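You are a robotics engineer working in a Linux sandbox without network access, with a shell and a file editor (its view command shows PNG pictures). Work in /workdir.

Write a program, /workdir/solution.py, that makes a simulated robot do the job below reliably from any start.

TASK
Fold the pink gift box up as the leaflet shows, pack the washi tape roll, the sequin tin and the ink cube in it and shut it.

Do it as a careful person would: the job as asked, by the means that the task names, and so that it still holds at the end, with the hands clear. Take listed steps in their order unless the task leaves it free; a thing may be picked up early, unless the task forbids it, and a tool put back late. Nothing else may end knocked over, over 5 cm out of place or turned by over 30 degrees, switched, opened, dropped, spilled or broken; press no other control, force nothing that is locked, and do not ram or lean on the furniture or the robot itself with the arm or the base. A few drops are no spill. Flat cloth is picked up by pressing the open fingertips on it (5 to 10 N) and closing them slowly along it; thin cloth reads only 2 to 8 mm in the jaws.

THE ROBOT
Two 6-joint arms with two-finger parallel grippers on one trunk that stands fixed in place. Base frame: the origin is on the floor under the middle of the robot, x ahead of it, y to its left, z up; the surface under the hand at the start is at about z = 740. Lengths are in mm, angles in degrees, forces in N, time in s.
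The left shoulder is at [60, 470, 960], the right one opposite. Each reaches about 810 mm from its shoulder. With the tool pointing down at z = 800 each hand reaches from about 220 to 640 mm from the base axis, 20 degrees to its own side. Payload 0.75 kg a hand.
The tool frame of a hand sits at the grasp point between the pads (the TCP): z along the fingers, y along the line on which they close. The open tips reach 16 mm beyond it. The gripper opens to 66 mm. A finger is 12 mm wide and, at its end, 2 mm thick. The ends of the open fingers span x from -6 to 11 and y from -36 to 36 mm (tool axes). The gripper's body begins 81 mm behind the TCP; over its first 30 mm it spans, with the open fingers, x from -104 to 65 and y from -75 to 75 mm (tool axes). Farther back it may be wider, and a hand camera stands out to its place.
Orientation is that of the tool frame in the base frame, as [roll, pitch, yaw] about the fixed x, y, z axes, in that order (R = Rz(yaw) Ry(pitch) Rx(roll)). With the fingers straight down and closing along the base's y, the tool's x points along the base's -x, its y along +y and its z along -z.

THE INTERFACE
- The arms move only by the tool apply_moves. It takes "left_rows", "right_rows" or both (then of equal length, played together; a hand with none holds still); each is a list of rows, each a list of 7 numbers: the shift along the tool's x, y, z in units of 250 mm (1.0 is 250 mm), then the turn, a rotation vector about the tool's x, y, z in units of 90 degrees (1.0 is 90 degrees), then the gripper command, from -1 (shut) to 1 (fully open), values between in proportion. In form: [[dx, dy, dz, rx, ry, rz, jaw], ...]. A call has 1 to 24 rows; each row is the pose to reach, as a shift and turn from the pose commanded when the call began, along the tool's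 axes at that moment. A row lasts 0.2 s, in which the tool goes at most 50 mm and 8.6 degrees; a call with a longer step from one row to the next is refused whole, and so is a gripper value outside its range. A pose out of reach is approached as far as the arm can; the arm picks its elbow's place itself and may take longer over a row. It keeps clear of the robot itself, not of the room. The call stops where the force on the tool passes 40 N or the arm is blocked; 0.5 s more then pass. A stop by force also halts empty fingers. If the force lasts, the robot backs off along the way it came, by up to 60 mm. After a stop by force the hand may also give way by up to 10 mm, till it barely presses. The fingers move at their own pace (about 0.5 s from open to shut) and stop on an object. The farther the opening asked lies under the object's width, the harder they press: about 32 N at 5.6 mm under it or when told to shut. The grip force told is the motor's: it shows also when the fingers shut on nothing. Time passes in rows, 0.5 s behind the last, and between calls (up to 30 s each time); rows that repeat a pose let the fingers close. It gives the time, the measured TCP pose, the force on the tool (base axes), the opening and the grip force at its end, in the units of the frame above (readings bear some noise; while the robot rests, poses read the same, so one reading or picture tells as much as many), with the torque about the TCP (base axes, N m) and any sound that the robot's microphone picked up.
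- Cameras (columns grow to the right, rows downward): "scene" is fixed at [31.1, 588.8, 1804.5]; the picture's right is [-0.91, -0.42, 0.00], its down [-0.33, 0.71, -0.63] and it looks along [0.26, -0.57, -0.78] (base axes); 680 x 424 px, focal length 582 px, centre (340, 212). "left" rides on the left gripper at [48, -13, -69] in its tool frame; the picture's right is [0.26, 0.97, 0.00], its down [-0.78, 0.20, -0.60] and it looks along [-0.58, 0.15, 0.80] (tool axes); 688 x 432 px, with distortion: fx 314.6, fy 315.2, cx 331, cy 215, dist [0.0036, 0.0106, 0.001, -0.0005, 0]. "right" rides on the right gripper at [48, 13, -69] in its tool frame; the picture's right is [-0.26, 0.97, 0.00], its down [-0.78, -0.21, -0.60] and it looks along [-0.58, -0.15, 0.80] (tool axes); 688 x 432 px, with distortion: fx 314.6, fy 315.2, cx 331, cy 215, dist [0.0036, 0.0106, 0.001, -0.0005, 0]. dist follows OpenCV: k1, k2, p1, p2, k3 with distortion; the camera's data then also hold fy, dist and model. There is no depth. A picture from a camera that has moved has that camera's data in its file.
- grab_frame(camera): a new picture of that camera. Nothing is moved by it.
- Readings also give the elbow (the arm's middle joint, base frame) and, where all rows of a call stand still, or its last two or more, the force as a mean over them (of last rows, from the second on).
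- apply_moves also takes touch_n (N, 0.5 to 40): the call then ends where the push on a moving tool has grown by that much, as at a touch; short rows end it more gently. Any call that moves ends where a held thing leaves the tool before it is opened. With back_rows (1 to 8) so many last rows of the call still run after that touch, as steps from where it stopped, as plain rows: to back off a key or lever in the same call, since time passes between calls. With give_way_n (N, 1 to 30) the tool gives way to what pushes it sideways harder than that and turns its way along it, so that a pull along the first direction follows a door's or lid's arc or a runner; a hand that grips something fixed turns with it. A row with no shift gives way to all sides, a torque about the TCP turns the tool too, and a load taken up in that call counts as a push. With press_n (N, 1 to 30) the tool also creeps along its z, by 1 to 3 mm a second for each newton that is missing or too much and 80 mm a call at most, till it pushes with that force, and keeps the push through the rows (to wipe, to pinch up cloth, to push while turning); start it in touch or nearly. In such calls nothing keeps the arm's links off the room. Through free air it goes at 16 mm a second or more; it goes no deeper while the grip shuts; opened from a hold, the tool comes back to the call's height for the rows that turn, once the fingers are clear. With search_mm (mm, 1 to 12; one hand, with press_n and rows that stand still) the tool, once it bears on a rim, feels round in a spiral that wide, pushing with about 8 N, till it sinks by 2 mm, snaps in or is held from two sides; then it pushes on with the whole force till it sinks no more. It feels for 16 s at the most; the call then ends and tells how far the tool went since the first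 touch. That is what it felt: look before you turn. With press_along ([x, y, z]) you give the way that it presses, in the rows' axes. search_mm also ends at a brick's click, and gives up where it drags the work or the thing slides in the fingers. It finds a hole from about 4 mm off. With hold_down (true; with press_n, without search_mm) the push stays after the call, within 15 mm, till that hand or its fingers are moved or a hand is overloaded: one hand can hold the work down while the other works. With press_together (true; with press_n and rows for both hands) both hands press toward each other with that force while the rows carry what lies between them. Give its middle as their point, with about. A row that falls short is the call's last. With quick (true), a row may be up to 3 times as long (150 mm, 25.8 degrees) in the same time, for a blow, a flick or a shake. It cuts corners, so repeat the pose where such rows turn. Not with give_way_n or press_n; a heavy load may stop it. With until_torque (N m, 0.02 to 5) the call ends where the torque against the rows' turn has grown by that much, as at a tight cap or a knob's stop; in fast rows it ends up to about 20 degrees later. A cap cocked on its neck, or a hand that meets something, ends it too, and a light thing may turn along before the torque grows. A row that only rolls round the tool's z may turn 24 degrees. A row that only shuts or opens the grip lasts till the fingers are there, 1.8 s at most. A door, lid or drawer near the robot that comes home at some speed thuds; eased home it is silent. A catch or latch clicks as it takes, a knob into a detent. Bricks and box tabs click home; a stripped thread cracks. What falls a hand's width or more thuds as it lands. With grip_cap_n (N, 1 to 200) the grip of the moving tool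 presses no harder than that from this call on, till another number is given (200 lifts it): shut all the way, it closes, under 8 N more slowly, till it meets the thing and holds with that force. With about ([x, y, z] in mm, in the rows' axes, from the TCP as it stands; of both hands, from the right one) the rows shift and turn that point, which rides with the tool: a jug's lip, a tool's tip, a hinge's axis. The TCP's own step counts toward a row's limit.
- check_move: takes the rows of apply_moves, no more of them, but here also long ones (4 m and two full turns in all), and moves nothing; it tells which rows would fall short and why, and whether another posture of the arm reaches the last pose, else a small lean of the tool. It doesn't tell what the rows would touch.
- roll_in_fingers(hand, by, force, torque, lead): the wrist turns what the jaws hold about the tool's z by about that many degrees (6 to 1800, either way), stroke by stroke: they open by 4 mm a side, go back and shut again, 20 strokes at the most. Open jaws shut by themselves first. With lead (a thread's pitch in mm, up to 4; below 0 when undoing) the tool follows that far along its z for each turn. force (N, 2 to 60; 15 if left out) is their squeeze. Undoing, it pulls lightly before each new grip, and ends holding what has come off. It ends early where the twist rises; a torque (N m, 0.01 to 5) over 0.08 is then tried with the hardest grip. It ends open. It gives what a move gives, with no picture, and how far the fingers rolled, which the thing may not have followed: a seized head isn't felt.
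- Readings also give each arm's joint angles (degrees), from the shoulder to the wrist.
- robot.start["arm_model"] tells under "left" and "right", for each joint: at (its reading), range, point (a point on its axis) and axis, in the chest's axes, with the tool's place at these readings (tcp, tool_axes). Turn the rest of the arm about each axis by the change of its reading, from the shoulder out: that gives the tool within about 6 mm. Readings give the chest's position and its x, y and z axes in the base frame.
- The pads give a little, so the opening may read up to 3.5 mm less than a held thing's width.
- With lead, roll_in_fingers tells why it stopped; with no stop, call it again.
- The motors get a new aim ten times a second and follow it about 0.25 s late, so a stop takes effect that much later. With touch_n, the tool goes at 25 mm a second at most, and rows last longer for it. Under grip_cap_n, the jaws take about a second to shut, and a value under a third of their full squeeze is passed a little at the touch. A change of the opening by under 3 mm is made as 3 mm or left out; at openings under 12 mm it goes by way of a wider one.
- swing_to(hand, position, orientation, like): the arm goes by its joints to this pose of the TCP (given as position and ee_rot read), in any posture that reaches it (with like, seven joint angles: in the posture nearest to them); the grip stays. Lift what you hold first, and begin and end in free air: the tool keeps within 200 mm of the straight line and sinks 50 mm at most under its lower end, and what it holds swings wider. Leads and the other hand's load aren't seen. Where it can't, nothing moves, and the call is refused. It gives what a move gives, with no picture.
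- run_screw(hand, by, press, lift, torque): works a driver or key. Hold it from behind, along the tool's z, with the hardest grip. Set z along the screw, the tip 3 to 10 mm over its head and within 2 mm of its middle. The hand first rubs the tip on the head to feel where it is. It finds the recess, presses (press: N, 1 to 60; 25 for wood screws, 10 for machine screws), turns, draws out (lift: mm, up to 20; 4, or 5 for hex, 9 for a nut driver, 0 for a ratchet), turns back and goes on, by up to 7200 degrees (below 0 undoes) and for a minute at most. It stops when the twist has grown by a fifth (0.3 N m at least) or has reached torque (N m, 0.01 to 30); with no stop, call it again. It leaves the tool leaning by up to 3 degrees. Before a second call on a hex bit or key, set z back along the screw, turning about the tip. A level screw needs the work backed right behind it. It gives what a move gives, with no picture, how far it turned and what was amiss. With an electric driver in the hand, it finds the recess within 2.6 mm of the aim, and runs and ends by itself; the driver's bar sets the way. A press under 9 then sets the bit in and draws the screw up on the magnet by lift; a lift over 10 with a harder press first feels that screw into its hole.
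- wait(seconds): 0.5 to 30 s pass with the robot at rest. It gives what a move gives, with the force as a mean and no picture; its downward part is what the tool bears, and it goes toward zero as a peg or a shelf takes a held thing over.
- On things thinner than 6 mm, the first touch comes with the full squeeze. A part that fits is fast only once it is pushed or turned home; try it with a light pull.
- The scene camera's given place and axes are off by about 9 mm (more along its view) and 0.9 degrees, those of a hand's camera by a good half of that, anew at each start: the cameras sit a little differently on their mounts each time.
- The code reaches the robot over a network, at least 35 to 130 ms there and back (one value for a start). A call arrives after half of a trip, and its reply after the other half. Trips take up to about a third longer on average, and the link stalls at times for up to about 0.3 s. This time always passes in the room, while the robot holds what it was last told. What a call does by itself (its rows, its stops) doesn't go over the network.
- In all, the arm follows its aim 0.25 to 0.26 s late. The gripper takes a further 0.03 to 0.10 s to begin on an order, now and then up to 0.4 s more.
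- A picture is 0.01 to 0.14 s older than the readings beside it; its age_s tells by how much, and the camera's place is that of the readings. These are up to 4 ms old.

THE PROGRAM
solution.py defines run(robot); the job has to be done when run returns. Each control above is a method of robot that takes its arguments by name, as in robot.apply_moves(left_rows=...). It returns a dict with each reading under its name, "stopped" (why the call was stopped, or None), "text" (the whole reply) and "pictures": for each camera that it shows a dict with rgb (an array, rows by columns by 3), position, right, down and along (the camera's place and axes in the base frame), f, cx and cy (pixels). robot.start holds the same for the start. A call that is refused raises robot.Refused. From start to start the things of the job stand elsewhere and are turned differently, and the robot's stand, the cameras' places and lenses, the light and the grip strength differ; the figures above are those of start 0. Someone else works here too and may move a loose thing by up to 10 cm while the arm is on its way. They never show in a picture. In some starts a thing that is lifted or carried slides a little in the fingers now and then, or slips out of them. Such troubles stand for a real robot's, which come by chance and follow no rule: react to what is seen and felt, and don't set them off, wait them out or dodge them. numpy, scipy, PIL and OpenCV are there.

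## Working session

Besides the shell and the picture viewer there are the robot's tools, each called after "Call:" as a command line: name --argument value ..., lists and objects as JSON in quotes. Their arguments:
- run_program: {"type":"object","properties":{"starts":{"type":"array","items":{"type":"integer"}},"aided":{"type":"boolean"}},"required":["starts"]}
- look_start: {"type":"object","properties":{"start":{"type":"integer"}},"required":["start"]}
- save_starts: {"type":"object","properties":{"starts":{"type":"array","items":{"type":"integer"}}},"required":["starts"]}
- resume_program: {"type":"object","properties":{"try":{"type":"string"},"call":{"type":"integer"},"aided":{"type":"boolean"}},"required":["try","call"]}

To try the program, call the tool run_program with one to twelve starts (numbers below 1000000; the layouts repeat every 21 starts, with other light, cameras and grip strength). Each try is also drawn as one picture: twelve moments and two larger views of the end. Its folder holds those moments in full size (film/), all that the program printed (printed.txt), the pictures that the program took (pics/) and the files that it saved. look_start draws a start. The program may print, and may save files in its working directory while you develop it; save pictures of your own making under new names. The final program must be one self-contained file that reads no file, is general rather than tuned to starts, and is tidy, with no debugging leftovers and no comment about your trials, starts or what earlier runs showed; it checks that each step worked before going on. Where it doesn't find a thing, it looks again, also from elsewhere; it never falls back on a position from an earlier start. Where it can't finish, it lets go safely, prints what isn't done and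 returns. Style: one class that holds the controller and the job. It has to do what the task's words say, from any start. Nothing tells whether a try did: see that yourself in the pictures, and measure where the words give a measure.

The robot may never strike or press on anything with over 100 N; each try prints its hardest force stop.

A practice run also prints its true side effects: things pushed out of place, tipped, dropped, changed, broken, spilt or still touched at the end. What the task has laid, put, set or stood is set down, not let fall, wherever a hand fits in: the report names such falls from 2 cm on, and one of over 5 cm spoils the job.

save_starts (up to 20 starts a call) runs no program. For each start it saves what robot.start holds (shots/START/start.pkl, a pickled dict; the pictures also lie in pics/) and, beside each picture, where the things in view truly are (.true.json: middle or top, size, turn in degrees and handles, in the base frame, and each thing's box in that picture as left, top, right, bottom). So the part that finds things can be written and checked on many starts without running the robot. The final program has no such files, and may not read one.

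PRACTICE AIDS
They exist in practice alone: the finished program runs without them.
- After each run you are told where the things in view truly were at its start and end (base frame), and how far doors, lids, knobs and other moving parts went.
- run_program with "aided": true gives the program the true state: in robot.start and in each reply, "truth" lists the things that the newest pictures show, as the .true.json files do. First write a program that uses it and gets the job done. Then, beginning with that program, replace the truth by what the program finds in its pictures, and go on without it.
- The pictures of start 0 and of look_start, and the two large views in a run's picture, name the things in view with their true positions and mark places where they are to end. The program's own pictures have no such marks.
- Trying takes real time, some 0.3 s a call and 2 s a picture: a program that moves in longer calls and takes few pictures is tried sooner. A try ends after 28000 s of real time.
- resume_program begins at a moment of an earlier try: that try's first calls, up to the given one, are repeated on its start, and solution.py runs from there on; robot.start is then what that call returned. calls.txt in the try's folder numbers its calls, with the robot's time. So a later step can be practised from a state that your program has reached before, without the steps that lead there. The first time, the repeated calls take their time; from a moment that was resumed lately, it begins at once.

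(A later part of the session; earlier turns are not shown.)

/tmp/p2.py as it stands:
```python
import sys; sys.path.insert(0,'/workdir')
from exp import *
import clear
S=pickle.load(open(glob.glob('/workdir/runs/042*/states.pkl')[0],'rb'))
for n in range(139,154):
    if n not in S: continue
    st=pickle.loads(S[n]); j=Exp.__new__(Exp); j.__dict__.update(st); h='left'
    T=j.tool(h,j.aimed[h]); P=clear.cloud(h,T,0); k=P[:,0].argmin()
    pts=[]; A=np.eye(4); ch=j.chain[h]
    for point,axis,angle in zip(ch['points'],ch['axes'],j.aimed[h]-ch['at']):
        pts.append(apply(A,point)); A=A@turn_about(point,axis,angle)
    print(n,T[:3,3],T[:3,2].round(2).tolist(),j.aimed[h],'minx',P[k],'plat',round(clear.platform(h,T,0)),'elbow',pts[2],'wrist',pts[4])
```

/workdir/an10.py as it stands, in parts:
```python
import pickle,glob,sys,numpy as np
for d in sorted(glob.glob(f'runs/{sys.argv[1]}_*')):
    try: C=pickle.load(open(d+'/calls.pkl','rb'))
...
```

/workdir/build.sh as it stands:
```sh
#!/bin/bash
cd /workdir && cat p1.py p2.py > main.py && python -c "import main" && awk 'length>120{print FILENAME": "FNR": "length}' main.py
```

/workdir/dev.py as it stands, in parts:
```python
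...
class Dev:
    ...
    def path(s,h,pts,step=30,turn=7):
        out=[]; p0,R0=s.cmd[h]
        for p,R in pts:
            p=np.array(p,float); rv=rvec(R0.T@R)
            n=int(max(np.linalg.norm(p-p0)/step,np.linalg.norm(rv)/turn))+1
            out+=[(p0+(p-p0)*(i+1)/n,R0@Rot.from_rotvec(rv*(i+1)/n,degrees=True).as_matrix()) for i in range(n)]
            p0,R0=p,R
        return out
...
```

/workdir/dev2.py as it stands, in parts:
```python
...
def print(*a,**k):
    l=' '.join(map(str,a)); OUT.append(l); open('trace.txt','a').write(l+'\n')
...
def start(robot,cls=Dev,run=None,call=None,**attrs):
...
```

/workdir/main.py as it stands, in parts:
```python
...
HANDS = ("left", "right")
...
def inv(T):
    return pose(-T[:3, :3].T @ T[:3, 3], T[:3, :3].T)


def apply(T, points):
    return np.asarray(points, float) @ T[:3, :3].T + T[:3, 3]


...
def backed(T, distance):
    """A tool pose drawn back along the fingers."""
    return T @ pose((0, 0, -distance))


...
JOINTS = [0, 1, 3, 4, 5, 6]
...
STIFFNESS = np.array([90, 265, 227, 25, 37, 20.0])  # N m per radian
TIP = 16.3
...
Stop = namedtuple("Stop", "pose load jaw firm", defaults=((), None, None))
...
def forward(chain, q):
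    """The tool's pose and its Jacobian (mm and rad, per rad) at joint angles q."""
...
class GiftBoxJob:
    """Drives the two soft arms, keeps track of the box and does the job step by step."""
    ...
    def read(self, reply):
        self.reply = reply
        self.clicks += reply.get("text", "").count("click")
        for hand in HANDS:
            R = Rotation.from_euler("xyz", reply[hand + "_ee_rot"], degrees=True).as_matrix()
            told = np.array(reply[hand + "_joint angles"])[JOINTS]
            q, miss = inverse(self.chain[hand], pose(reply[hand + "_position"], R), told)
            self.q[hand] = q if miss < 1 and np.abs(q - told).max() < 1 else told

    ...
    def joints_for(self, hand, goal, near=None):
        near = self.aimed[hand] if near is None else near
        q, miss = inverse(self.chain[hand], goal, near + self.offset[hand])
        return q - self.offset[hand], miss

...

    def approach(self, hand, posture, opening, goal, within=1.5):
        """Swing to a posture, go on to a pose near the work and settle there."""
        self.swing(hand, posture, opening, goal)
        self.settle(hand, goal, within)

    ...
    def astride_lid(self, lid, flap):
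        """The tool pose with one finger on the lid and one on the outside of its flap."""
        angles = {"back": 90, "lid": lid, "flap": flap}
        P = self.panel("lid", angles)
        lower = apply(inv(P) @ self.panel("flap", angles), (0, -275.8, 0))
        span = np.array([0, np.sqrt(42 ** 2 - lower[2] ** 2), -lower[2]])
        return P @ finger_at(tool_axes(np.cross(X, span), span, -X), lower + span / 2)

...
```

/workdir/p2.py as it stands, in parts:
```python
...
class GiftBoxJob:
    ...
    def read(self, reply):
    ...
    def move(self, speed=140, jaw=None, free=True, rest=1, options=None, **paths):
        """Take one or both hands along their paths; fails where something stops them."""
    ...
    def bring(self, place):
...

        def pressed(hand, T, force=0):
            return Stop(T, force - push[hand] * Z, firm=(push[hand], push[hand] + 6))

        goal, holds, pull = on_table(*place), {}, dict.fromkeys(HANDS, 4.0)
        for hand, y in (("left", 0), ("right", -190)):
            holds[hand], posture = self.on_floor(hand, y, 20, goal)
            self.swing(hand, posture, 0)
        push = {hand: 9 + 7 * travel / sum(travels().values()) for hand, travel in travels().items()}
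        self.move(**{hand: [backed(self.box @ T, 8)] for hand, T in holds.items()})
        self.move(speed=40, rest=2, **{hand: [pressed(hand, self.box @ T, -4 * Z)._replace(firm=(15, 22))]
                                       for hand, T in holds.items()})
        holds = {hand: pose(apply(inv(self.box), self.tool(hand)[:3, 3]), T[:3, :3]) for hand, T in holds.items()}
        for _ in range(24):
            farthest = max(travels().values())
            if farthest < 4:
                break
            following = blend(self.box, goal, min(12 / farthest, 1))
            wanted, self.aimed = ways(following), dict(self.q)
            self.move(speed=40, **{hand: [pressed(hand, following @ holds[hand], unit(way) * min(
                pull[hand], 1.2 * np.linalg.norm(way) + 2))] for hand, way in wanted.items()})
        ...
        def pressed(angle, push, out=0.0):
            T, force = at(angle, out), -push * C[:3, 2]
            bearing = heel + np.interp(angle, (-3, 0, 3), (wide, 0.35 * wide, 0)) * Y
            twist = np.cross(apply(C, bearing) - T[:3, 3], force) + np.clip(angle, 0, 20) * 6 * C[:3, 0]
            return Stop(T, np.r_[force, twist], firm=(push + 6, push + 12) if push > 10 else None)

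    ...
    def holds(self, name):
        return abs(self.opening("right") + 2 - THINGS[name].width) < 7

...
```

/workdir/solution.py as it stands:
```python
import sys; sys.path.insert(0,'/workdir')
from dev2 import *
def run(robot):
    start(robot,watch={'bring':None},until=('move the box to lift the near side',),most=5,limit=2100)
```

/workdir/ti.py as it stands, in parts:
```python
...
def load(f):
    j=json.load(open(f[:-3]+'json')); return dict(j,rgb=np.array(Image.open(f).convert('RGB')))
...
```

```bash
cd /workdir && python - <<'EOF'
s=open('p2.py').read()
old='''        self.move(speed=40, rest=2, **{hand: [pressed(hand, self.box @ T, -4 * Z)._replace(firm=(15, 22))]
                                       for hand, T in holds.items()})
'''
new='''        self.move(speed=40, rest=2, **{hand: [Stop(self.box @ T, -12 * Z, firm=(14, 18))] for hand, T in holds.items()})
'''
assert old in s
s=s.replace(old,new)
s=s.replace('''        def pressed(hand, T, force=0):
            return Stop(T, force - push[hand] * Z''','''        def pressed(hand, T, force):
            return Stop(T, force - push[hand] * Z''')
open('p2.py','w').write(s)
EOF
./build.sh; cp main.py solution.py; grep -c "shut the lid" runs/08[01]_*/trace.txt | tr '\n' ' '; echo; sed -n '/pack the ink/,$p' runs/081_start30/trace.txt | cut -c1-150 | tail -32; cat runs/082_start20/printed.txt
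```

```text
runs/080_start1/trace.txt:0 runs/080_start12/trace.txt:0 runs/080_start13/trace.txt:0 runs/080_start15/trace.txt:0 runs/080_start16/trace.txt:1 runs/080_start17/trace.txt:0 runs/080_start18/trace.txt:0 runs/080_start19/trace.txt:0 runs/080_start2/trace.txt:0 runs/080_start4/trace.txt:0 runs/080_start7/trace.txt:0 runs/080_start8/trace.txt:0 runs/081_start22/trace.txt:1 runs/081_start23/trace.txt:1 runs/081_start24/trace.txt:1 runs/081_start25/trace.txt:1 runs/081_start27/trace.txt:1 runs/081_start28/trace.txt:1 runs/081_start29/trace.txt:1 runs/081_start30/trace.txt:2 runs/081_start31/trace.txt:1 runs/081_start32/trace.txt:1 runs/081_start33/trace.txt:1 runs/081_start35/trace.txt:1 
  #750 shut_lid:1610 r [-2, -18, 107] F [3, 6, -4] op 0.0 16 [390.  32. -13.] 0
  #756 shut_lid:1612 r [0, -77, 33] F [-3, -4, 3] op 60.4 0 [389.  32. -13.] 0
  #758 shut_lid:1614 l [-4, 39, 68] F [1, 9, 8] op 43.3 4 BW86 LID86 FLAP52 fBE89 nBE89 [391.  27. -14.] 0
  #762 shut_lid:1616 l [3, 40, 65] F [-1, 8, 18] op 42.2 2 LID89 FLAP28 [396.  24. -14.] 0
  #764 shut_lid:1617 l [-11, 39, 60] F [-7, 5, 0] op 60.0 0 BW89 LID84 FLAP51 [391.  28. -13.] 0
  #766 shut_lid:1618 l [-5, 42, 52] F [-1, 1, 22] op 60.4 2
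  #766 shut_lid:1618 r [2, -80, 37] F [4, 4, -4] op 60.4 0 FW91 BW91 FLAP49 fFE91 nFE91 [393.  27. -14.] 0
  #769 shut_lid:1620 l [-7, 44, 136] F [0, 0, -5] op 60.0 0
  #769 shut_lid:1620 r [2, -126, 34] F [3, 5, -5] op 60.4 0 FW89 BW75 LID60 FLAP52 fFE90 [394.  27. -14.] 0
  #774 FIT FAILED [394.  26. -14.] [396.7  30.6 -12.3]
#778 t1437 shut the lid (from 714): [389  28 -13]  RIM90(84) IN90(95) BW54(51) LID47(50) FLAP48(53)
  #786 shut_lid:1596 l [2, 65, 52] F [-8, 2, 21] op 0.0 16 [394.  26. -14.] 0
  #790 shut_lid:1603 r [1, -80, 139] F [-2, -3, 2] op 0.0 14 [394.  26. -14.] 0
  #792 shut_lid:1603 r [3, -21, 128] F [-4, -12, 10] op 0.0 14 BW67 LID61 [396.  26. -14.] 4
  #794 shut_lid:1603 r [11, -8, 120] F [-6, -19, 18] op 0.0 15 [405.  35. -12.] 0
  #796 shut_lid:1603 r [-2, -6, 79] F [-1, -5, 10] op 0.0 15 RIM85 IN94 BW84 LID69 fFE91 fW96 nBE91 nW95 [405.  35. -13.] 0
  #798 shut_lid:1605 l [2, 110, 91] F [7, -2, -4] op 0.0 15 LID74 FLAP47 nBE89 [403.  34. -12.] 0
  #804 shut_lid:1608 l [1, 56, 94] F [7, -5, -1] op 42.2 0 BW86 LID80 [401.  35. -12.] 0
  #806 shut_lid:1610 r [-8, -20, 101] F [4, 6, -4] op 0.0 14 BW84 LID71 FLAP51 fFE90 [401.  34. -12.] 0
  #815 shut_lid:1612 r [2, -76, 35] F [-2, -4, 1] op 59.7 0 [401.  34. -12.] 0
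  #821 shut_lid:1614 l [1, 41, 74] F [2, 3, 3] op 42.6 1 LID76 FLAP93 [398.  27. -14.] 0
  #824 shut_lid:1616 l [-3, 41, 55] F [2, 3, 4] op 42.6 1 BW86 LID84 FLAP100 [394.  27. -14.] 0
  #826 shut_lid:1617 l [-6, 48, 61] F [-7, 4, 2] op 59.7 0 FLAP91 [392.  31. -14.] 0
  #828 shut_lid:1618 l [-7, 53, 40] F [-3, 0, 7] op 60.0 0
  #828 shut_lid:1618 r [2, -79, 36] F [3, 4, -4] op 59.7 0 LID95 FLAP84 [393.  32. -14.] 0
  #831 shut_lid:1620 l [-3, 54, 135] F [0, 0, -4] op 59.7 0
  #831 shut_lid:1620 r [-1, -126, 33] F [2, 2, -5] op 59.7 0 [393.  32. -13.] 0
#836 t1519 shut the lid (from 778): [388  34 -13]  RIM90(85) BW87(87) LID95(95) FLAP106(84) fW101(96)
  #841 press_lid_home:1630 l [-4, 38, 45] F [1, -1, 3] op 0.0 16 [393.  32. -13.] 0
  #845 press_lid_home:1633 l [3, 34, 116] F [0, -1, -5] op 0.0 17 [393.  32. -13.] 0
#850 t1544 press the lid home (from 836): [389  34 -13]  RIM90(85) BW88(87) LID97(95) FLAP106(84) fW101(96)
The box is folded, packed and shut.
Trying to shut the lid: stopped in row 3 (left hand): the force on the tool passed its limit at 41 N (the readings are from after the stop); the commanded pose is now the measured one.
The box is folded, packed and shut.
```

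```bash
cd /workdir && sed -n '/pack the ink/,$p' runs/081_start30/trace.txt | cut -c1-150 | head -12; for s in 22 23 24 25 27 28 29 31 32 33 35; do echo "== $s"; sed -n '/pack the ink/,$p' runs/081_start$s/trace.txt | grep -E "pack the ink|:1605|:1608|:1610|:1614|:1616" | sed -E 's/shut_lid://; s/ op [0-9.]+ [0-9]+//; s/[fn][FB]E[0-9]+ ?//g' | cut -c1-120; done
```

```text
#714 t1352 pack the ink cube (from 688): [397  31 -12]  RIM90(84) IN90(95)
   packed {'wash': array([-27. , -23.1]), 'sequ': array([33.5, 15.8]), 'ink ': array([-31.6,  35.6])} true {'wash': array([-29.3, -26.2,  13. ]), 'seq
  #722 shut_lid:1596 l [-2, 65, 52] F [2, 0, 20] op 0.0 16 [401.  28. -13.] 0
  #726 shut_lid:1603 r [0, -194, 110] F [0, 0, -6] op 0.0 16 [401.  28. -13.] 0
  #728 shut_lid:1603 r [1, -131, 145] F [-3, -4, 2] op 0.0 16 LID10 [401.  28. -13.] 0
  #730 shut_lid:1603 r [0, -77, 140] F [-3, -6, 2] op 0.0 16 LID13 [401.  28. -13.] 0
  #732 shut_lid:1603 r [0, -19, 119] F [-3, -6, 2] op 0.0 16 BW91 LID36 [401.  28. -13.] 1
  #734 shut_lid:1603 r [0, -9, 107] F [-3, -6, 3] op 0.0 16 LID46 [401.  28. -13.] 0
  #736 shut_lid:1603 r [0, -5, 91] F [-3, -5, 3] op 0.0 17 LID57 [401.  28. -13.] 0
  #738 shut_lid:1605 l [-1, 110, 92] F [6, -1, -4] op 0.0 16 [401.  29. -13.] 0
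  #748 shut_lid:1608 l [-7, 40, 96] F [3, -1, 4] op 42.2 0 LID68 [390.  32. -13.] 0
  #750 shut_lid:1610 r [-2, -18, 107] F [3, 6, -4] op 0.0 16 [390.  32. -13.] 0
== 22
#599 t1210 pack the ink cube (from 571): [397  23 -12] 
  #623 1605 l [0, 110, 91] F [5, -2, -4] [396.  23. -12.] 0
  #629 1608 l [0, 53, 85] F [9, -6, -1] LID68 [396.  23. -12.] 0
  #631 1610 r [-3, -14, 107] F [3, 5, -4] [396.  23. -12.] 0
  #640 1614 l [1, 42, 70] F [-2, 3, 3] BW89 LID74 FLAP94 [397.  23. -12.] 0
  #646 1616 l [-2, 43, 56] F [0, 3, 6] BW86 LID84 [394.  24. -13.] 0
== 23
#705 t1355 pack the ink cube (from 674): [396  24 -12]  RIM90(82) IN90(97)
#743 t1406 pack the ink cube (from 705): [393  26 -11]  RIM90(82) IN90(97)
  #762 1605 l [2, 110, 92] F [7, -2, -4] [387.  24. -11.] 0
  #770 1608 l [4, 62, 83] F [5, -4, 0] LID69 [390.  33. -13.] 0
  #772 1610 r [2, -12, 112] F [3, 8, -5] [390.  33. -13.] 0
  #785 1614 l [4, 49, 63] F [-4, 6, 6] LID78 FLAP71 [390.  22. -12.] 0
  #789 1616 l [-2, 41, 58] F [2, 1, 2] BW87 LID83 FLAP94 [387.  24. -11.] 0
== 24
#593 t1180 pack the ink cube (from 565): [396  32 -12]  RIM90(85)
  #617 1605 l [1, 110, 92] F [5, -2, -5] [391.  34. -12.] 0
  #623 1608 l [-3, 54, 86] F [7, -4, 0] LID67 [388.  38. -12.] 0
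  #625 1610 r [2, -16, 109] F [3, 5, -3] [388.  38. -12.] 0
  #632 1614 l [-3, 44, 69] F [-2, 5, 6] BW88 LID76 FLAP86 [388.  35. -12.] 0
  #636 1616 l [-1, 42, 57] F [1, 1, 3] BW86 LID84 FLAP93 [391.  35. -12.] 0
== 25
#622 t1223 pack the ink cube (from 588): [395  23 -12]  RIM90(85) IN90(94)
  #642 1605 l [0, 110, 91] F [6, -1, -4] [394.  15. -13.] 0
  #652 1608 l [-6, 46, 92] F [1, 0, 2] LID68 [386.  19. -14.] 0
  #654 1610 r [-1, -15, 109] F [3, 6, -4] [386.  19. -14.] 0
  #661 1614 l [-2, 44, 69] F [-3, 10, 10] LID74 FLAP90 [387.  18. -14.] 0
  #668 1616 l [-2, 42, 56] F [1, 1, 3] BW86 LID84 FLAP100 [387.  20. -14.] 0
== 27
#613 t1247 pack the ink cube (from 591): [398  24 -12] 
  #637 1605 l [1, 111, 93] F [7, -2, -4] [402.  28. -11.] 0
  #643 1608 l [-5, 51, 81] F [8, -4, 0] LID70 FLAP63 [401.  27. -10.] 0
  #645 1610 r [-1, -16, 108] F [4, 6, -5] [401.  27. -10.] 0
  #652 1614 l [-3, 39, 66] F [-2, 5, 3] BW86 LID79 FLAP93 [401.  27. -11.] 0
  #659 1616 l [-2, 43, 57] F [1, 2, 8] LID83 FLAP92 [403.  27. -11.] 0
== 28
#615 t1247 pack the ink cube (from 586): [399  30 -11]  RIM90(84) IN90(95)
  #637 1605 l [0, 111, 88] F [6, -1, -4] [399.  33. -11.] 0
  #643 1608 l [-4, 52, 86] F [8, -4, -1] LID67 [399.  33. -11.] 0
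  #645 1610 r [-1, -18, 107] F [2, 5, -4] [399.  33. -11.] 0
  #653 1614 l [-3, 40, 70] F [-2, 4, 3] BW88 LID74 FLAP94 [399.  31. -11.] 0
  #659 1616 l [-2, 43, 58] F [1, 1, 3] BW86 LID82 FLAP92 [402.  31. -11.] 0
== 29
#613 t1240 pack the ink cube (from 588): [397  28 -12] 
  #637 1605 l [-2, 109, 89] F [6, -3, -4] [401.  27. -12.] 0
  #647 1608 l [-7, 37, 99] F [6, -1, 4] LID66 [392.  27. -12.] 0
  #649 1610 r [0, -16, 107] F [4, 6, -4] [387.  21. -11.] 0
  #658 1614 l [-8, 32, 68] F [1, 8, 4] BW86 LID83 FLAP117 [393.  28. -13.] 0
  #665 1616 l [-4, 42, 56] F [1, 3, 10] LID89 FLAP92 [396.  29. -12.] 0
== 31
#679 t1370 pack the ink cube (from 649): [396  29 -12] 
  #703 1605 l [1, 108, 90] F [7, -2, -4] [390.  33. -12.] 0
  #710 1608 l [-2, 49, 86] F [8, -5, -1] LID68 FLAP64 [390.  32. -12.] 0
  #712 1610 r [-4, -19, 101] F [2, 4, -4] [390.  32. -12.] 0
  #721 1614 l [0, 40, 71] F [-1, 4, 4] LID72 FLAP100 [391.  32. -12.] 0
  #728 1616 l [1, 43, 57] F [3, 0, 2] BW86 LID84 FLAP94 [392.  33. -13.] 0
== 32
#644 t1257 pack the ink cube (from 618): [400  29 -13] 
  #666 1605 l [0, 108, 91] F [7, -3, -4] [402.  26. -13.] 0
  #672 1608 l [0, 54, 90] F [6, -3, 2] LID66 [399.  29. -15.] 0
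  #674 1610 r [2, -15, 110] F [3, 6, -4] [399.  29. -15.] 0
  #681 1614 l [-1, 43, 71] F [-1, 3, 3] LID73 FLAP91 [398.  27. -15.] 0
  #685 1616 l [-1, 41, 58] F [2, 1, 2] BW88 LID82 FLAP98 [399.  26. -13.] 0
== 33
#618 t1229 pack the ink cube (from 591): [395  24 -12]  RIM90(85) IN90(94) BW43(38) LID2(8) fW105(98)
  #642 1605 l [1, 109, 91] F [8, -1, -5] [393.  21. -12.] 0
  #649 1608 l [-3, 50, 90] F [5, -2, 2] LID67 [386.  25. -13.] 0
  #651 1610 r [0, -16, 103] F [3, 7, -4] [386.  25. -13.] 0
  #662 1614 l [-4, 42, 68] F [-6, 8, 15] BW86 LID78 FLAP88 [386.  23. -12.] 0
  #669 1616 l [-2, 43, 56] F [2, 2, 6] LID84 FLAP95 [388.  23. -12.] 0
== 35
#652 t1302 pack the ink cube (from 621): [392  25 -13]  RIM90(85)
  #673 1605 l [-1, 110, 88] F [6, -3, -4] [389.  24. -13.] 0
  #682 1608 l [-4, 51, 87] F [2, -1, 2] LID68 [383.  27. -13.] 0
  #684 1610 r [1, -16, 107] F [3, 6, -3] [383.  27. -13.] 0
  #691 1614 l [-4, 41, 69] F [-6, 8, 11] BW86 LID78 FLAP88 [382.  25. -13.] 0
  #698 1616 l [-1, 43, 56] F [0, 2, 5] LID84 FLAP93 [385.  26. -13.] 0
```

```bash
cd /workdir && cat > an13.py <<'EOF'
import pickle,sys,numpy as np
from main import *
d,n0,n1=sys.argv[1],int(sys.argv[2]),int(sys.argv[3])
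C=pickle.load(open(f'runs/{d}/calls.pkl','rb')); S=pickle.load(open(f'runs/{d}/states.pkl','rb'))
s=pickle.loads(S[max(k for k in S if k<=n0)])
for n,k,t,clock,o,a,st in C:
    if n0<=n<=n1 and k=='apply_moves':
        out=[]
        for h in sys.argv[4:] or ['left']:
            q=np.array(o[h+'_joint angles'])[JOINTS]; T=inv(s['box'])@forward(s['chain'][h],q+s['offset'][h])[0]
            out.append(f"{h[0]} {apply(T,(3,0,TIP)).round().astype(int).tolist()} q{q.round(1).tolist()} F{(s['box'][:3,:3].T@o[h+'_contact_force']).round().astype(int).tolist()} op{o[h+'_opening']:.0f}")
        print(n,clock,[f'{f}:{l}' for f,l in st if f not in('work','take','<lambda>','move')][-1],*out,o['stopped'] or '')
EOF
python an13.py 081_start30 737 749; echo; python an13.py 081_start29 636 648; echo;  python an13.py 081_start22 622 630; python - <<'EOF'
import sys; sys.path.insert(0,'/workdir')
import pickle,numpy as np
s=pickle.load(open('/workdir/shots/0/start.pkl','rb')); print(np.array(s['arm_model']['left']['range']))
EOF
```

```text
738 1381.9 shut_lid:1605 l [-1, 111, 91] q[25.6, 31.5, 99.9, 58.5, 52.1, -112.5] F[6, -1, -4] op0 
740 1387.5 swing:882 l [-2, 47, 143] q[48.3, 37.1, 65.2, 1.9, 74.4, 38.1] F[1, -1, 3] op42 
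741 1388.2 swing:882 l [-1, 46, 143] q[48.3, 37.1, 65.2, 1.9, 74.3, 38.1] F[1, -1, 2] op42 
742 1389.2 swing:884 l [4, 45, 122] q[47.9, 38.9, 66.2, 2.3, 70.9, 37.7] F[1, 0, 4] op42 
743 1390.1 settle:831 l [3, 45, 118] q[48.0, 38.9, 66.9, 2.4, 70.2, 38.1] F[2, 0, 8] op42 
744 1391.1 settle:831 l [-1, 46, 117] q[48.2, 38.4, 68.0, 2.2, 70.0, 38.8] F[10, -3, 3] op42 
745 1392.0 settle:831 l [1, 45, 116] q[48.2, 38.7, 67.6, 2.1, 69.7, 38.1] F[-5, 8, 8] op42 
746 1393.0 settle:831 l [4, 45, 116] q[48.1, 39.4, 66.3, 2.0, 70.5, 37.8] F[-5, 8, 8] op42 
747 1393.9 settle:831 l [-4, 47, 116] q[48.4, 38.1, 68.7, 2.0, 69.8, 38.9] F[10, -2, 2] op42 
748 1395.7 shut_lid:1608 l [-7, 40, 96] q[46.2, 36.6, 76.3, 10.6, 59.5, 29.5] F[3, -1, 4] op42 

637 1271.0 shut_lid:1605 l [-2, 109, 89] q[25.6, 31.7, 99.8, 59.3, 52.6, -115.3] F[6, -3, -4] op0 
639 1276.7 swing:882 l [0, 49, 144] q[47.2, 36.8, 65.6, 3.6, 74.6, 34.6] F[1, -1, 1] op42 
640 1277.5 swing:882 l [0, 49, 143] q[47.2, 36.8, 65.8, 3.6, 74.5, 34.6] F[1, 0, 2] op42 
641 1278.5 swing:884 l [4, 45, 121] q[47.3, 38.7, 66.6, 3.7, 71.2, 34.3] F[0, 2, 7] op42 
642 1279.5 settle:831 l [3, 46, 118] q[47.3, 38.9, 66.8, 3.6, 71.0, 34.5] F[1, 2, 8] op42 
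643 1280.5 settle:831 l [3, 46, 119] q[47.5, 38.7, 67.1, 3.1, 70.9, 35.4] F[6, -1, 2] op42 
644 1281.5 settle:831 l [-1, 46, 115] q[47.5, 38.7, 67.9, 3.8, 70.4, 35.6] F[4, 3, 9] op42 
645 1282.5 settle:831 l [3, 45, 114] q[47.4, 39.8, 66.0, 3.7, 71.6, 34.9] F[-5, 11, 5] op42 
646 1283.5 settle:831 l [1, 46, 114] q[47.6, 39.1, 67.2, 3.2, 71.0, 35.2] F[11, -1, 2] op42 
647 1285.1 shut_lid:1608 l [-7, 37, 98] q[45.8, 36.4, 76.2, 12.1, 60.0, 26.9] F[6, -1, 4] op42 

623 1239.8 shut_lid:1605 l [0, 110, 92] q[26.3, 31.9, 99.6, 58.5, 52.9, -116.8] F[5, -2, -4] op0 
625 1245.4 swing:882 l [-1, 45, 144] q[48.7, 38.7, 62.7, 1.2, 77.5, 34.5] F[1, -1, 2] op42 
626 1246.2 swing:882 l [-1, 45, 143] q[48.7, 38.7, 62.8, 1.2, 77.4, 34.5] F[0, 0, 2] op42 
627 1247.2 swing:884 l [1, 45, 121] q[48.5, 39.9, 65.0, 1.3, 73.6, 34.0] F[0, 0, 5] op42 
628 1248.2 settle:831 l [0, 44, 117] q[48.4, 40.1, 65.4, 1.9, 73.0, 34.0] F[-4, 5, 6] op42 
629 1249.9 shut_lid:1608 l [0, 53, 85] q[45.3, 38.5, 75.5, 8.9, 61.1, 27.4] F[9, -6, -1] op42 
[[-175.  175.]
 [-104.   70.]
 [   0.    0.]
 [   2.  178.]
 [-175.  175.]
 [-105.  126.]
 [-175.  175.]]
```

```bash
cd /workdir && cat > an14.py <<'EOF'
import pickle,sys,numpy as np
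from main import *
np.set_printoptions(precision=1,suppress=True,linewidth=200)
d,n0,n1=sys.argv[1],int(sys.argv[2]),int(sys.argv[3])
C=pickle.load(open(f'runs/{d}/calls.pkl','rb')); S=pickle.load(open(f'runs/{d}/states.pkl','rb'))
s=pickle.loads(S[max(k for k in S if k<=n0)]); h='left'
print('stiction',s['stiction'][h].round(2),'angles',{k:round(s['angles'][k]) for k in('back','lid','flap')})
for n,k,t,clock,o,a,st in C:
    if n0<=n<=n1 and k=='apply_moves':
        q=np.array(o[h+'_joint angles'])[JOINTS]; T,J=forward(s['chain'][h],q)
        w=np.r_[o[h+'_contact_force'],1000*np.array(o[h+'_wrist_torque'])]
        dev=-np.degrees(w@J/1000/STIFFNESS)
        print(n,'q',q,'dev',dev,'order',q+dev)
class R: start=pickle.load(open('shots/0/start.pkl','rb'))
j=GiftBoxJob(R); j.__dict__.update(s); f=s['angles']['flap']
for T in (backed(j.astride_lid(58,f),10),j.astride_lid(58,f),j.astride_lid(66,f)):
    print('target',j.joints_for(h,T,q)[0],apply(inv(j.box)@T,(3,0,TIP)))
EOF
python an14.py 081_start30 741 749; echo; python an14.py 081_start29 640 648; echo;  python an14.py 081_start22 626 630
```

```text
stiction [0.2 0.8 0.4 0.1 0.2 0.1] angles {'back': 41, 'lid': 4, 'flap': 62}
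741 q [48.3 37.1 65.2  1.9 74.3 38.1] dev [-0.1  0.2  0.2 -0.3  0.2 -0.1] order [48.2 37.3 65.4  1.6 74.5 38. ]
742 q [47.9 38.9 66.2  2.3 70.9 37.7] dev [0.1 0.5 0.4 0.1 0.3 0.2] order [48.  39.4 66.6  2.4 71.2 37.9]
743 q [48.  38.9 66.9  2.4 70.2 38.1] dev [ 0.5  1.   0.8 -0.9  1.  -0.1] order [48.5 39.9 67.7  1.5 71.2 38. ]
744 q [48.2 38.4 68.   2.2 70.  38.8] dev [ 1.2  0.5  0.9  0.1  3.2 -0.4] order [49.4 38.9 68.9  2.3 73.2 38.4]
745 q [48.2 38.7 67.6  2.1 69.7 38.1] dev [ 1.1  0.9  0.1 -0.5 -2.1 -0.4] order [49.3 39.6 67.7  1.6 67.6 37.7]
746 q [48.1 39.4 66.3  2.  70.5 37.8] dev [ 1.1  0.8  0.1 -0.5 -1.6 -0.1] order [49.2 40.2 66.4  1.5 68.9 37.7]
747 q [48.4 38.1 68.7  2.  69.8 38.9] dev [ 1.7  0.4  0.8  0.7  2.8 -0.7] order [50.1 38.5 69.5  2.7 72.6 38.2]
748 q [46.2 36.6 76.3 10.6 59.5 29.5] dev [ 0.3  0.5  0.5 -0.1  1.1  0.1] order [46.5 37.1 76.8 10.5 60.6 29.6]
target [48.3 38.9 67.2  2.2 70.2 37.9] [  0.   44.1 116.3]
target [48.4 39.6 67.9  2.2 68.8 37.9] [  0.   43.7 106.3]
target [44.9 37.  76.8 10.3 58.8 30.6] [-0.  50.9 89.7]

stiction [0.2 0.8 0.3 0.1 0.1 0.1] angles {'back': 36, 'lid': 7, 'flap': 63}
640 q [47.2 36.8 65.8  3.6 74.5 34.6] dev [0.1 0.2 0.2 0.3 0.1 0. ] order [47.3 37.  66.   3.9 74.6 34.6]
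641 q [47.3 38.7 66.6  3.7 71.2 34.3] dev [ 0.4  0.8  0.4 -0.3 -0.1  0.2] order [47.7 39.5 67.   3.4 71.1 34.5]
642 q [47.3 38.9 66.8  3.6 71.  34.5] dev [ 0.6  1.   0.6 -0.5  0.2  0.1] order [47.9 39.9 67.4  3.1 71.2 34.6]
643 q [47.5 38.7 67.1  3.1 70.9 35.4] dev [ 1.   0.5  0.7 -0.1  2.3 -0. ] order [48.5 39.2 67.8  3.  73.2 35.4]
644 q [47.5 38.7 67.9  3.8 70.4 35.6] dev [ 1.7  1.1  0.9 -0.2  1.1 -0.1] order [49.2 39.8 68.8  3.6 71.5 35.5]
645 q [47.4 39.8 66.   3.7 71.6 34.9] dev [ 2.   0.5 -0.2  0.5 -2.3 -0.3] order [49.4 40.3 65.8  4.2 69.3 34.6]
646 q [47.6 39.1 67.2  3.2 71.  35.2] dev [ 2.   0.4  0.8  0.5  2.9 -0.8] order [49.6 39.5 68.   3.7 73.9 34.4]
647 q [45.8 36.4 76.2 12.1 60.  26.9] dev [ 1.   0.6  0.8 -0.4  2.1 -0.5] order [46.8 37.  77.  11.7 62.1 26.4]
target [47.7 39.  67.1  3.7 70.9 34.6] [  0.  44. 116.]
target [47.7 39.7 67.8  3.7 69.5 34.5] [ -0.   43.5 106. ]
target [44.3 37.1 76.8 11.7 59.4 27.2] [ 0.  50.6 89.4]

stiction [0.1 0.8 0.2 0.1 0.1 0.1] angles {'back': 34, 'lid': 9, 'flap': 62}
626 q [48.7 38.7 62.8  1.2 77.4 34.5] dev [-0.1  0.1  0.1  0.  -0.3 -0.1] order [48.6 38.8 62.9  1.2 77.1 34.4]
627 q [48.5 39.9 65.   1.3 73.6 34. ] dev [ 0.1  0.5  0.4 -0.1  0.1  0.1] order [48.6 40.4 65.4  1.2 73.7 34.1]
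628 q [48.4 40.1 65.4  1.9 73.  34. ] dev [ 0.4  0.7  0.1 -0.1 -1.2  0.2] order [48.8 40.8 65.5  1.8 71.8 34.2]
629 q [45.3 38.5 75.5  8.9 61.1 27.4] dev [ 0.2  0.1  0.7 -0.   2.9  0.1] order [45.5 38.6 76.2  8.9 64.  27.5]
target [48.6 40.3 65.1  1.5 73.3 34.2] [  0.   44.2 116.5]
target [48.6 41.  65.9  1.6 71.8 34.2] [  0.   43.8 106.5]
target [45.2 38.1 75.3  9.4 61.4 27.1] [ 0.  51.  89.9]
```

```bash
cd /workdir && cat > an15.py <<'EOF'
import pickle,sys,glob,numpy as np
from collections import defaultdict
from main import *
np.set_printoptions(precision=1,suppress=True,linewidth=200)
M=defaultdict(list); src=open(sys.argv[2]).read().split('\n')
for d in sorted(glob.glob(f'runs/{sys.argv[1]}_*')):
    C=pickle.load(open(d+'/calls.pkl','rb')); S=pickle.load(open(d+'/states.pkl','rb')); s=pickle.loads(S[min(S)])
    seq=[]; prev=None
    for c in C+[(0,'x',0,0,None,{},[])]:
        n,k,t,clock,o,a,st=c; fn=[f for f,l in st]
        key=None
        if 'settle' in fn:
            key=tuple(x for x in st[:fn.index('settle')] if x[0] not in('work','take','<lambda>','approach'))[-1]
        if seq and key!=seq[0][0]:
            o0,o1=before,seq[-1][2]
            h=max(HANDS,key=lambda h:sum(np.abs(np.subtract(x[2][h+'_contact_force'],o0[h+'_contact_force'])).sum()+np.abs(np.subtract(x[2][h+'_position'],o0[h+'_position'])).sum()*3 for x in seq))
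            q=np.array(o1[h+'_joint angles'])[JOINTS]; T,J=forward(s['chain'][h],q)
            dev=-np.degrees(np.r_[o1[h+'_contact_force'],1000*np.array(o1[h+'_wrist_torque'])]@J/1000/STIFFNESS)
            M[seq[0][0]].append((len(seq),abs(dev[0]),max(abs(dev[1])-.8,0),max(abs(dev[2])-.45,0),d[-2:],seq[-1][1])); seq=[]
        if key:
            if not seq: before=prev
            seq.append((key,n,o))
        if k=='apply_moves': prev=o
for k,v in sorted(M.items(),key=lambda kv:kv[0][1]):
    A=np.array([x[:4] for x in v]); bad=[x for x in v if x[1]>.9 or x[2]>.6 or x[3]>.7]
    print(k,len(v),'its',np.bincount(A[:,0].astype(int),minlength=6)[1:],'max',A[:,1:].max(0),'bad',len(bad),[(x[4],x[5]) for x in bad[:3]])
EOF
python an15.py 081 main_081.py
```

```text
('pin', 1066) 50 its [24 12  1  9  4] max [0.8 0.  0.2] bad 0 []
('pinch_up', 1139) 79 its [ 9  6  6  4 54] max [0.9 0.1 0.3] bad 1 [('32', 125)]
('stand_side', 1177) 17 its [6 1 4 0 6] max [1.  0.  0.2] bad 3 [('25', 123), ('29', 133), ('31', 153)]
('press_side', 1201) 10 its [6 1 2 0 1] max [0.8 0.  0.2] bad 0 []
('press_side', 1213) 6 its [1 0 0 0 5] max [3.4 0.  0.6] bad 3 [('23', 400), ('25', 347), ('27', 325)]
('fold_ear', 1249) 29 its [10 10  3  2  4] max [1.1 0.  0. ] bad 2 [('23', 310), ('30', 375)]
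('fold_ear', 1253) 41 its [13 10  4  2 11  1] max [1.5 0.1 0.6] bad 6 [('23', 296), ('24', 243), ('27', 289)]
('raise_front', 1281) 8 its [3 4 0 0 1] max [0.6 0.  0. ] bad 0 []
('roll_front', 1321) 9 its [5 0 2 2 0] max [0.6 0.  0.1] bad 0 []
('seat_tabs', 1343) 9 its [3 4 1 0 1] max [0.5 0.  0.7] bad 1 [('30', 481)]
('take_front', 1372) 10 its [6 0 1 2 1] max [0.7 0.  0. ] bad 0 []
('take_front', 1374) 5 its [3 0 0 1 1] max [0.6 0.  0. ] bad 0 []
('slide_to', 1392) 52 its [22 16  5  0  9] max [2.2 0.4 0.3] bad 7 [('22', 416), ('25', 435), ('27', 438)]
('raise_back', 1412) 12 its [2 7 2 1 0] max [0.6 0.  0. ] bad 0 []
('turn_leaf', 1438) 25 its [10  2  4  3  6] max [0.8 0.  0. ] bad 0 []
('overbend_wing', 1454) 16 its [12  1  1  0  2] max [0.9 0.  0. ] bad 0 []
('pack', 1538) 21 its [11  3  0  1  6] max [0.8 0.  0.2] bad 0 []
('pack', 1540) 26 its [12  5  4  3  2] max [0.3 0.  0.2] bad 0 []
('pack', 1547) 37 its [ 2  4  4  2 25] max [0.7 0.  0.2] bad 0 []
('shut_lid', 1595) 12 its [1 1 2 0 8] max [0.7 0.  0. ] bad 0 []
('shut_lid', 1606) 13 its [4 3 1 2 3] max [2.  0.6 0.9] bad 6 [('23', 769), ('25', 651), ('29', 646)]
('shut_lid', 1611) 13 its [6 3 1 0 3] max [0.6 0.  0.3] bad 0 []
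('shut_lid', 1613) 4 its [1 2 0 1 0] max [0.9 0.  0. ] bad 0 []
('shut_lid', 1615) 13 its [1 4 0 2 6] max [1.6 0.  0.2] bad 7 [('22', 645), ('23', 788), ('25', 667)]
('press_lid_home', 1629) 8 its [2 3 0 1 2] max [0.4 0.  0.1] bad 0 []
('press_lid_home', 1631) 12 its [5 3 0 0 4] max [0.5 0.  0.1] bad 0 []
```

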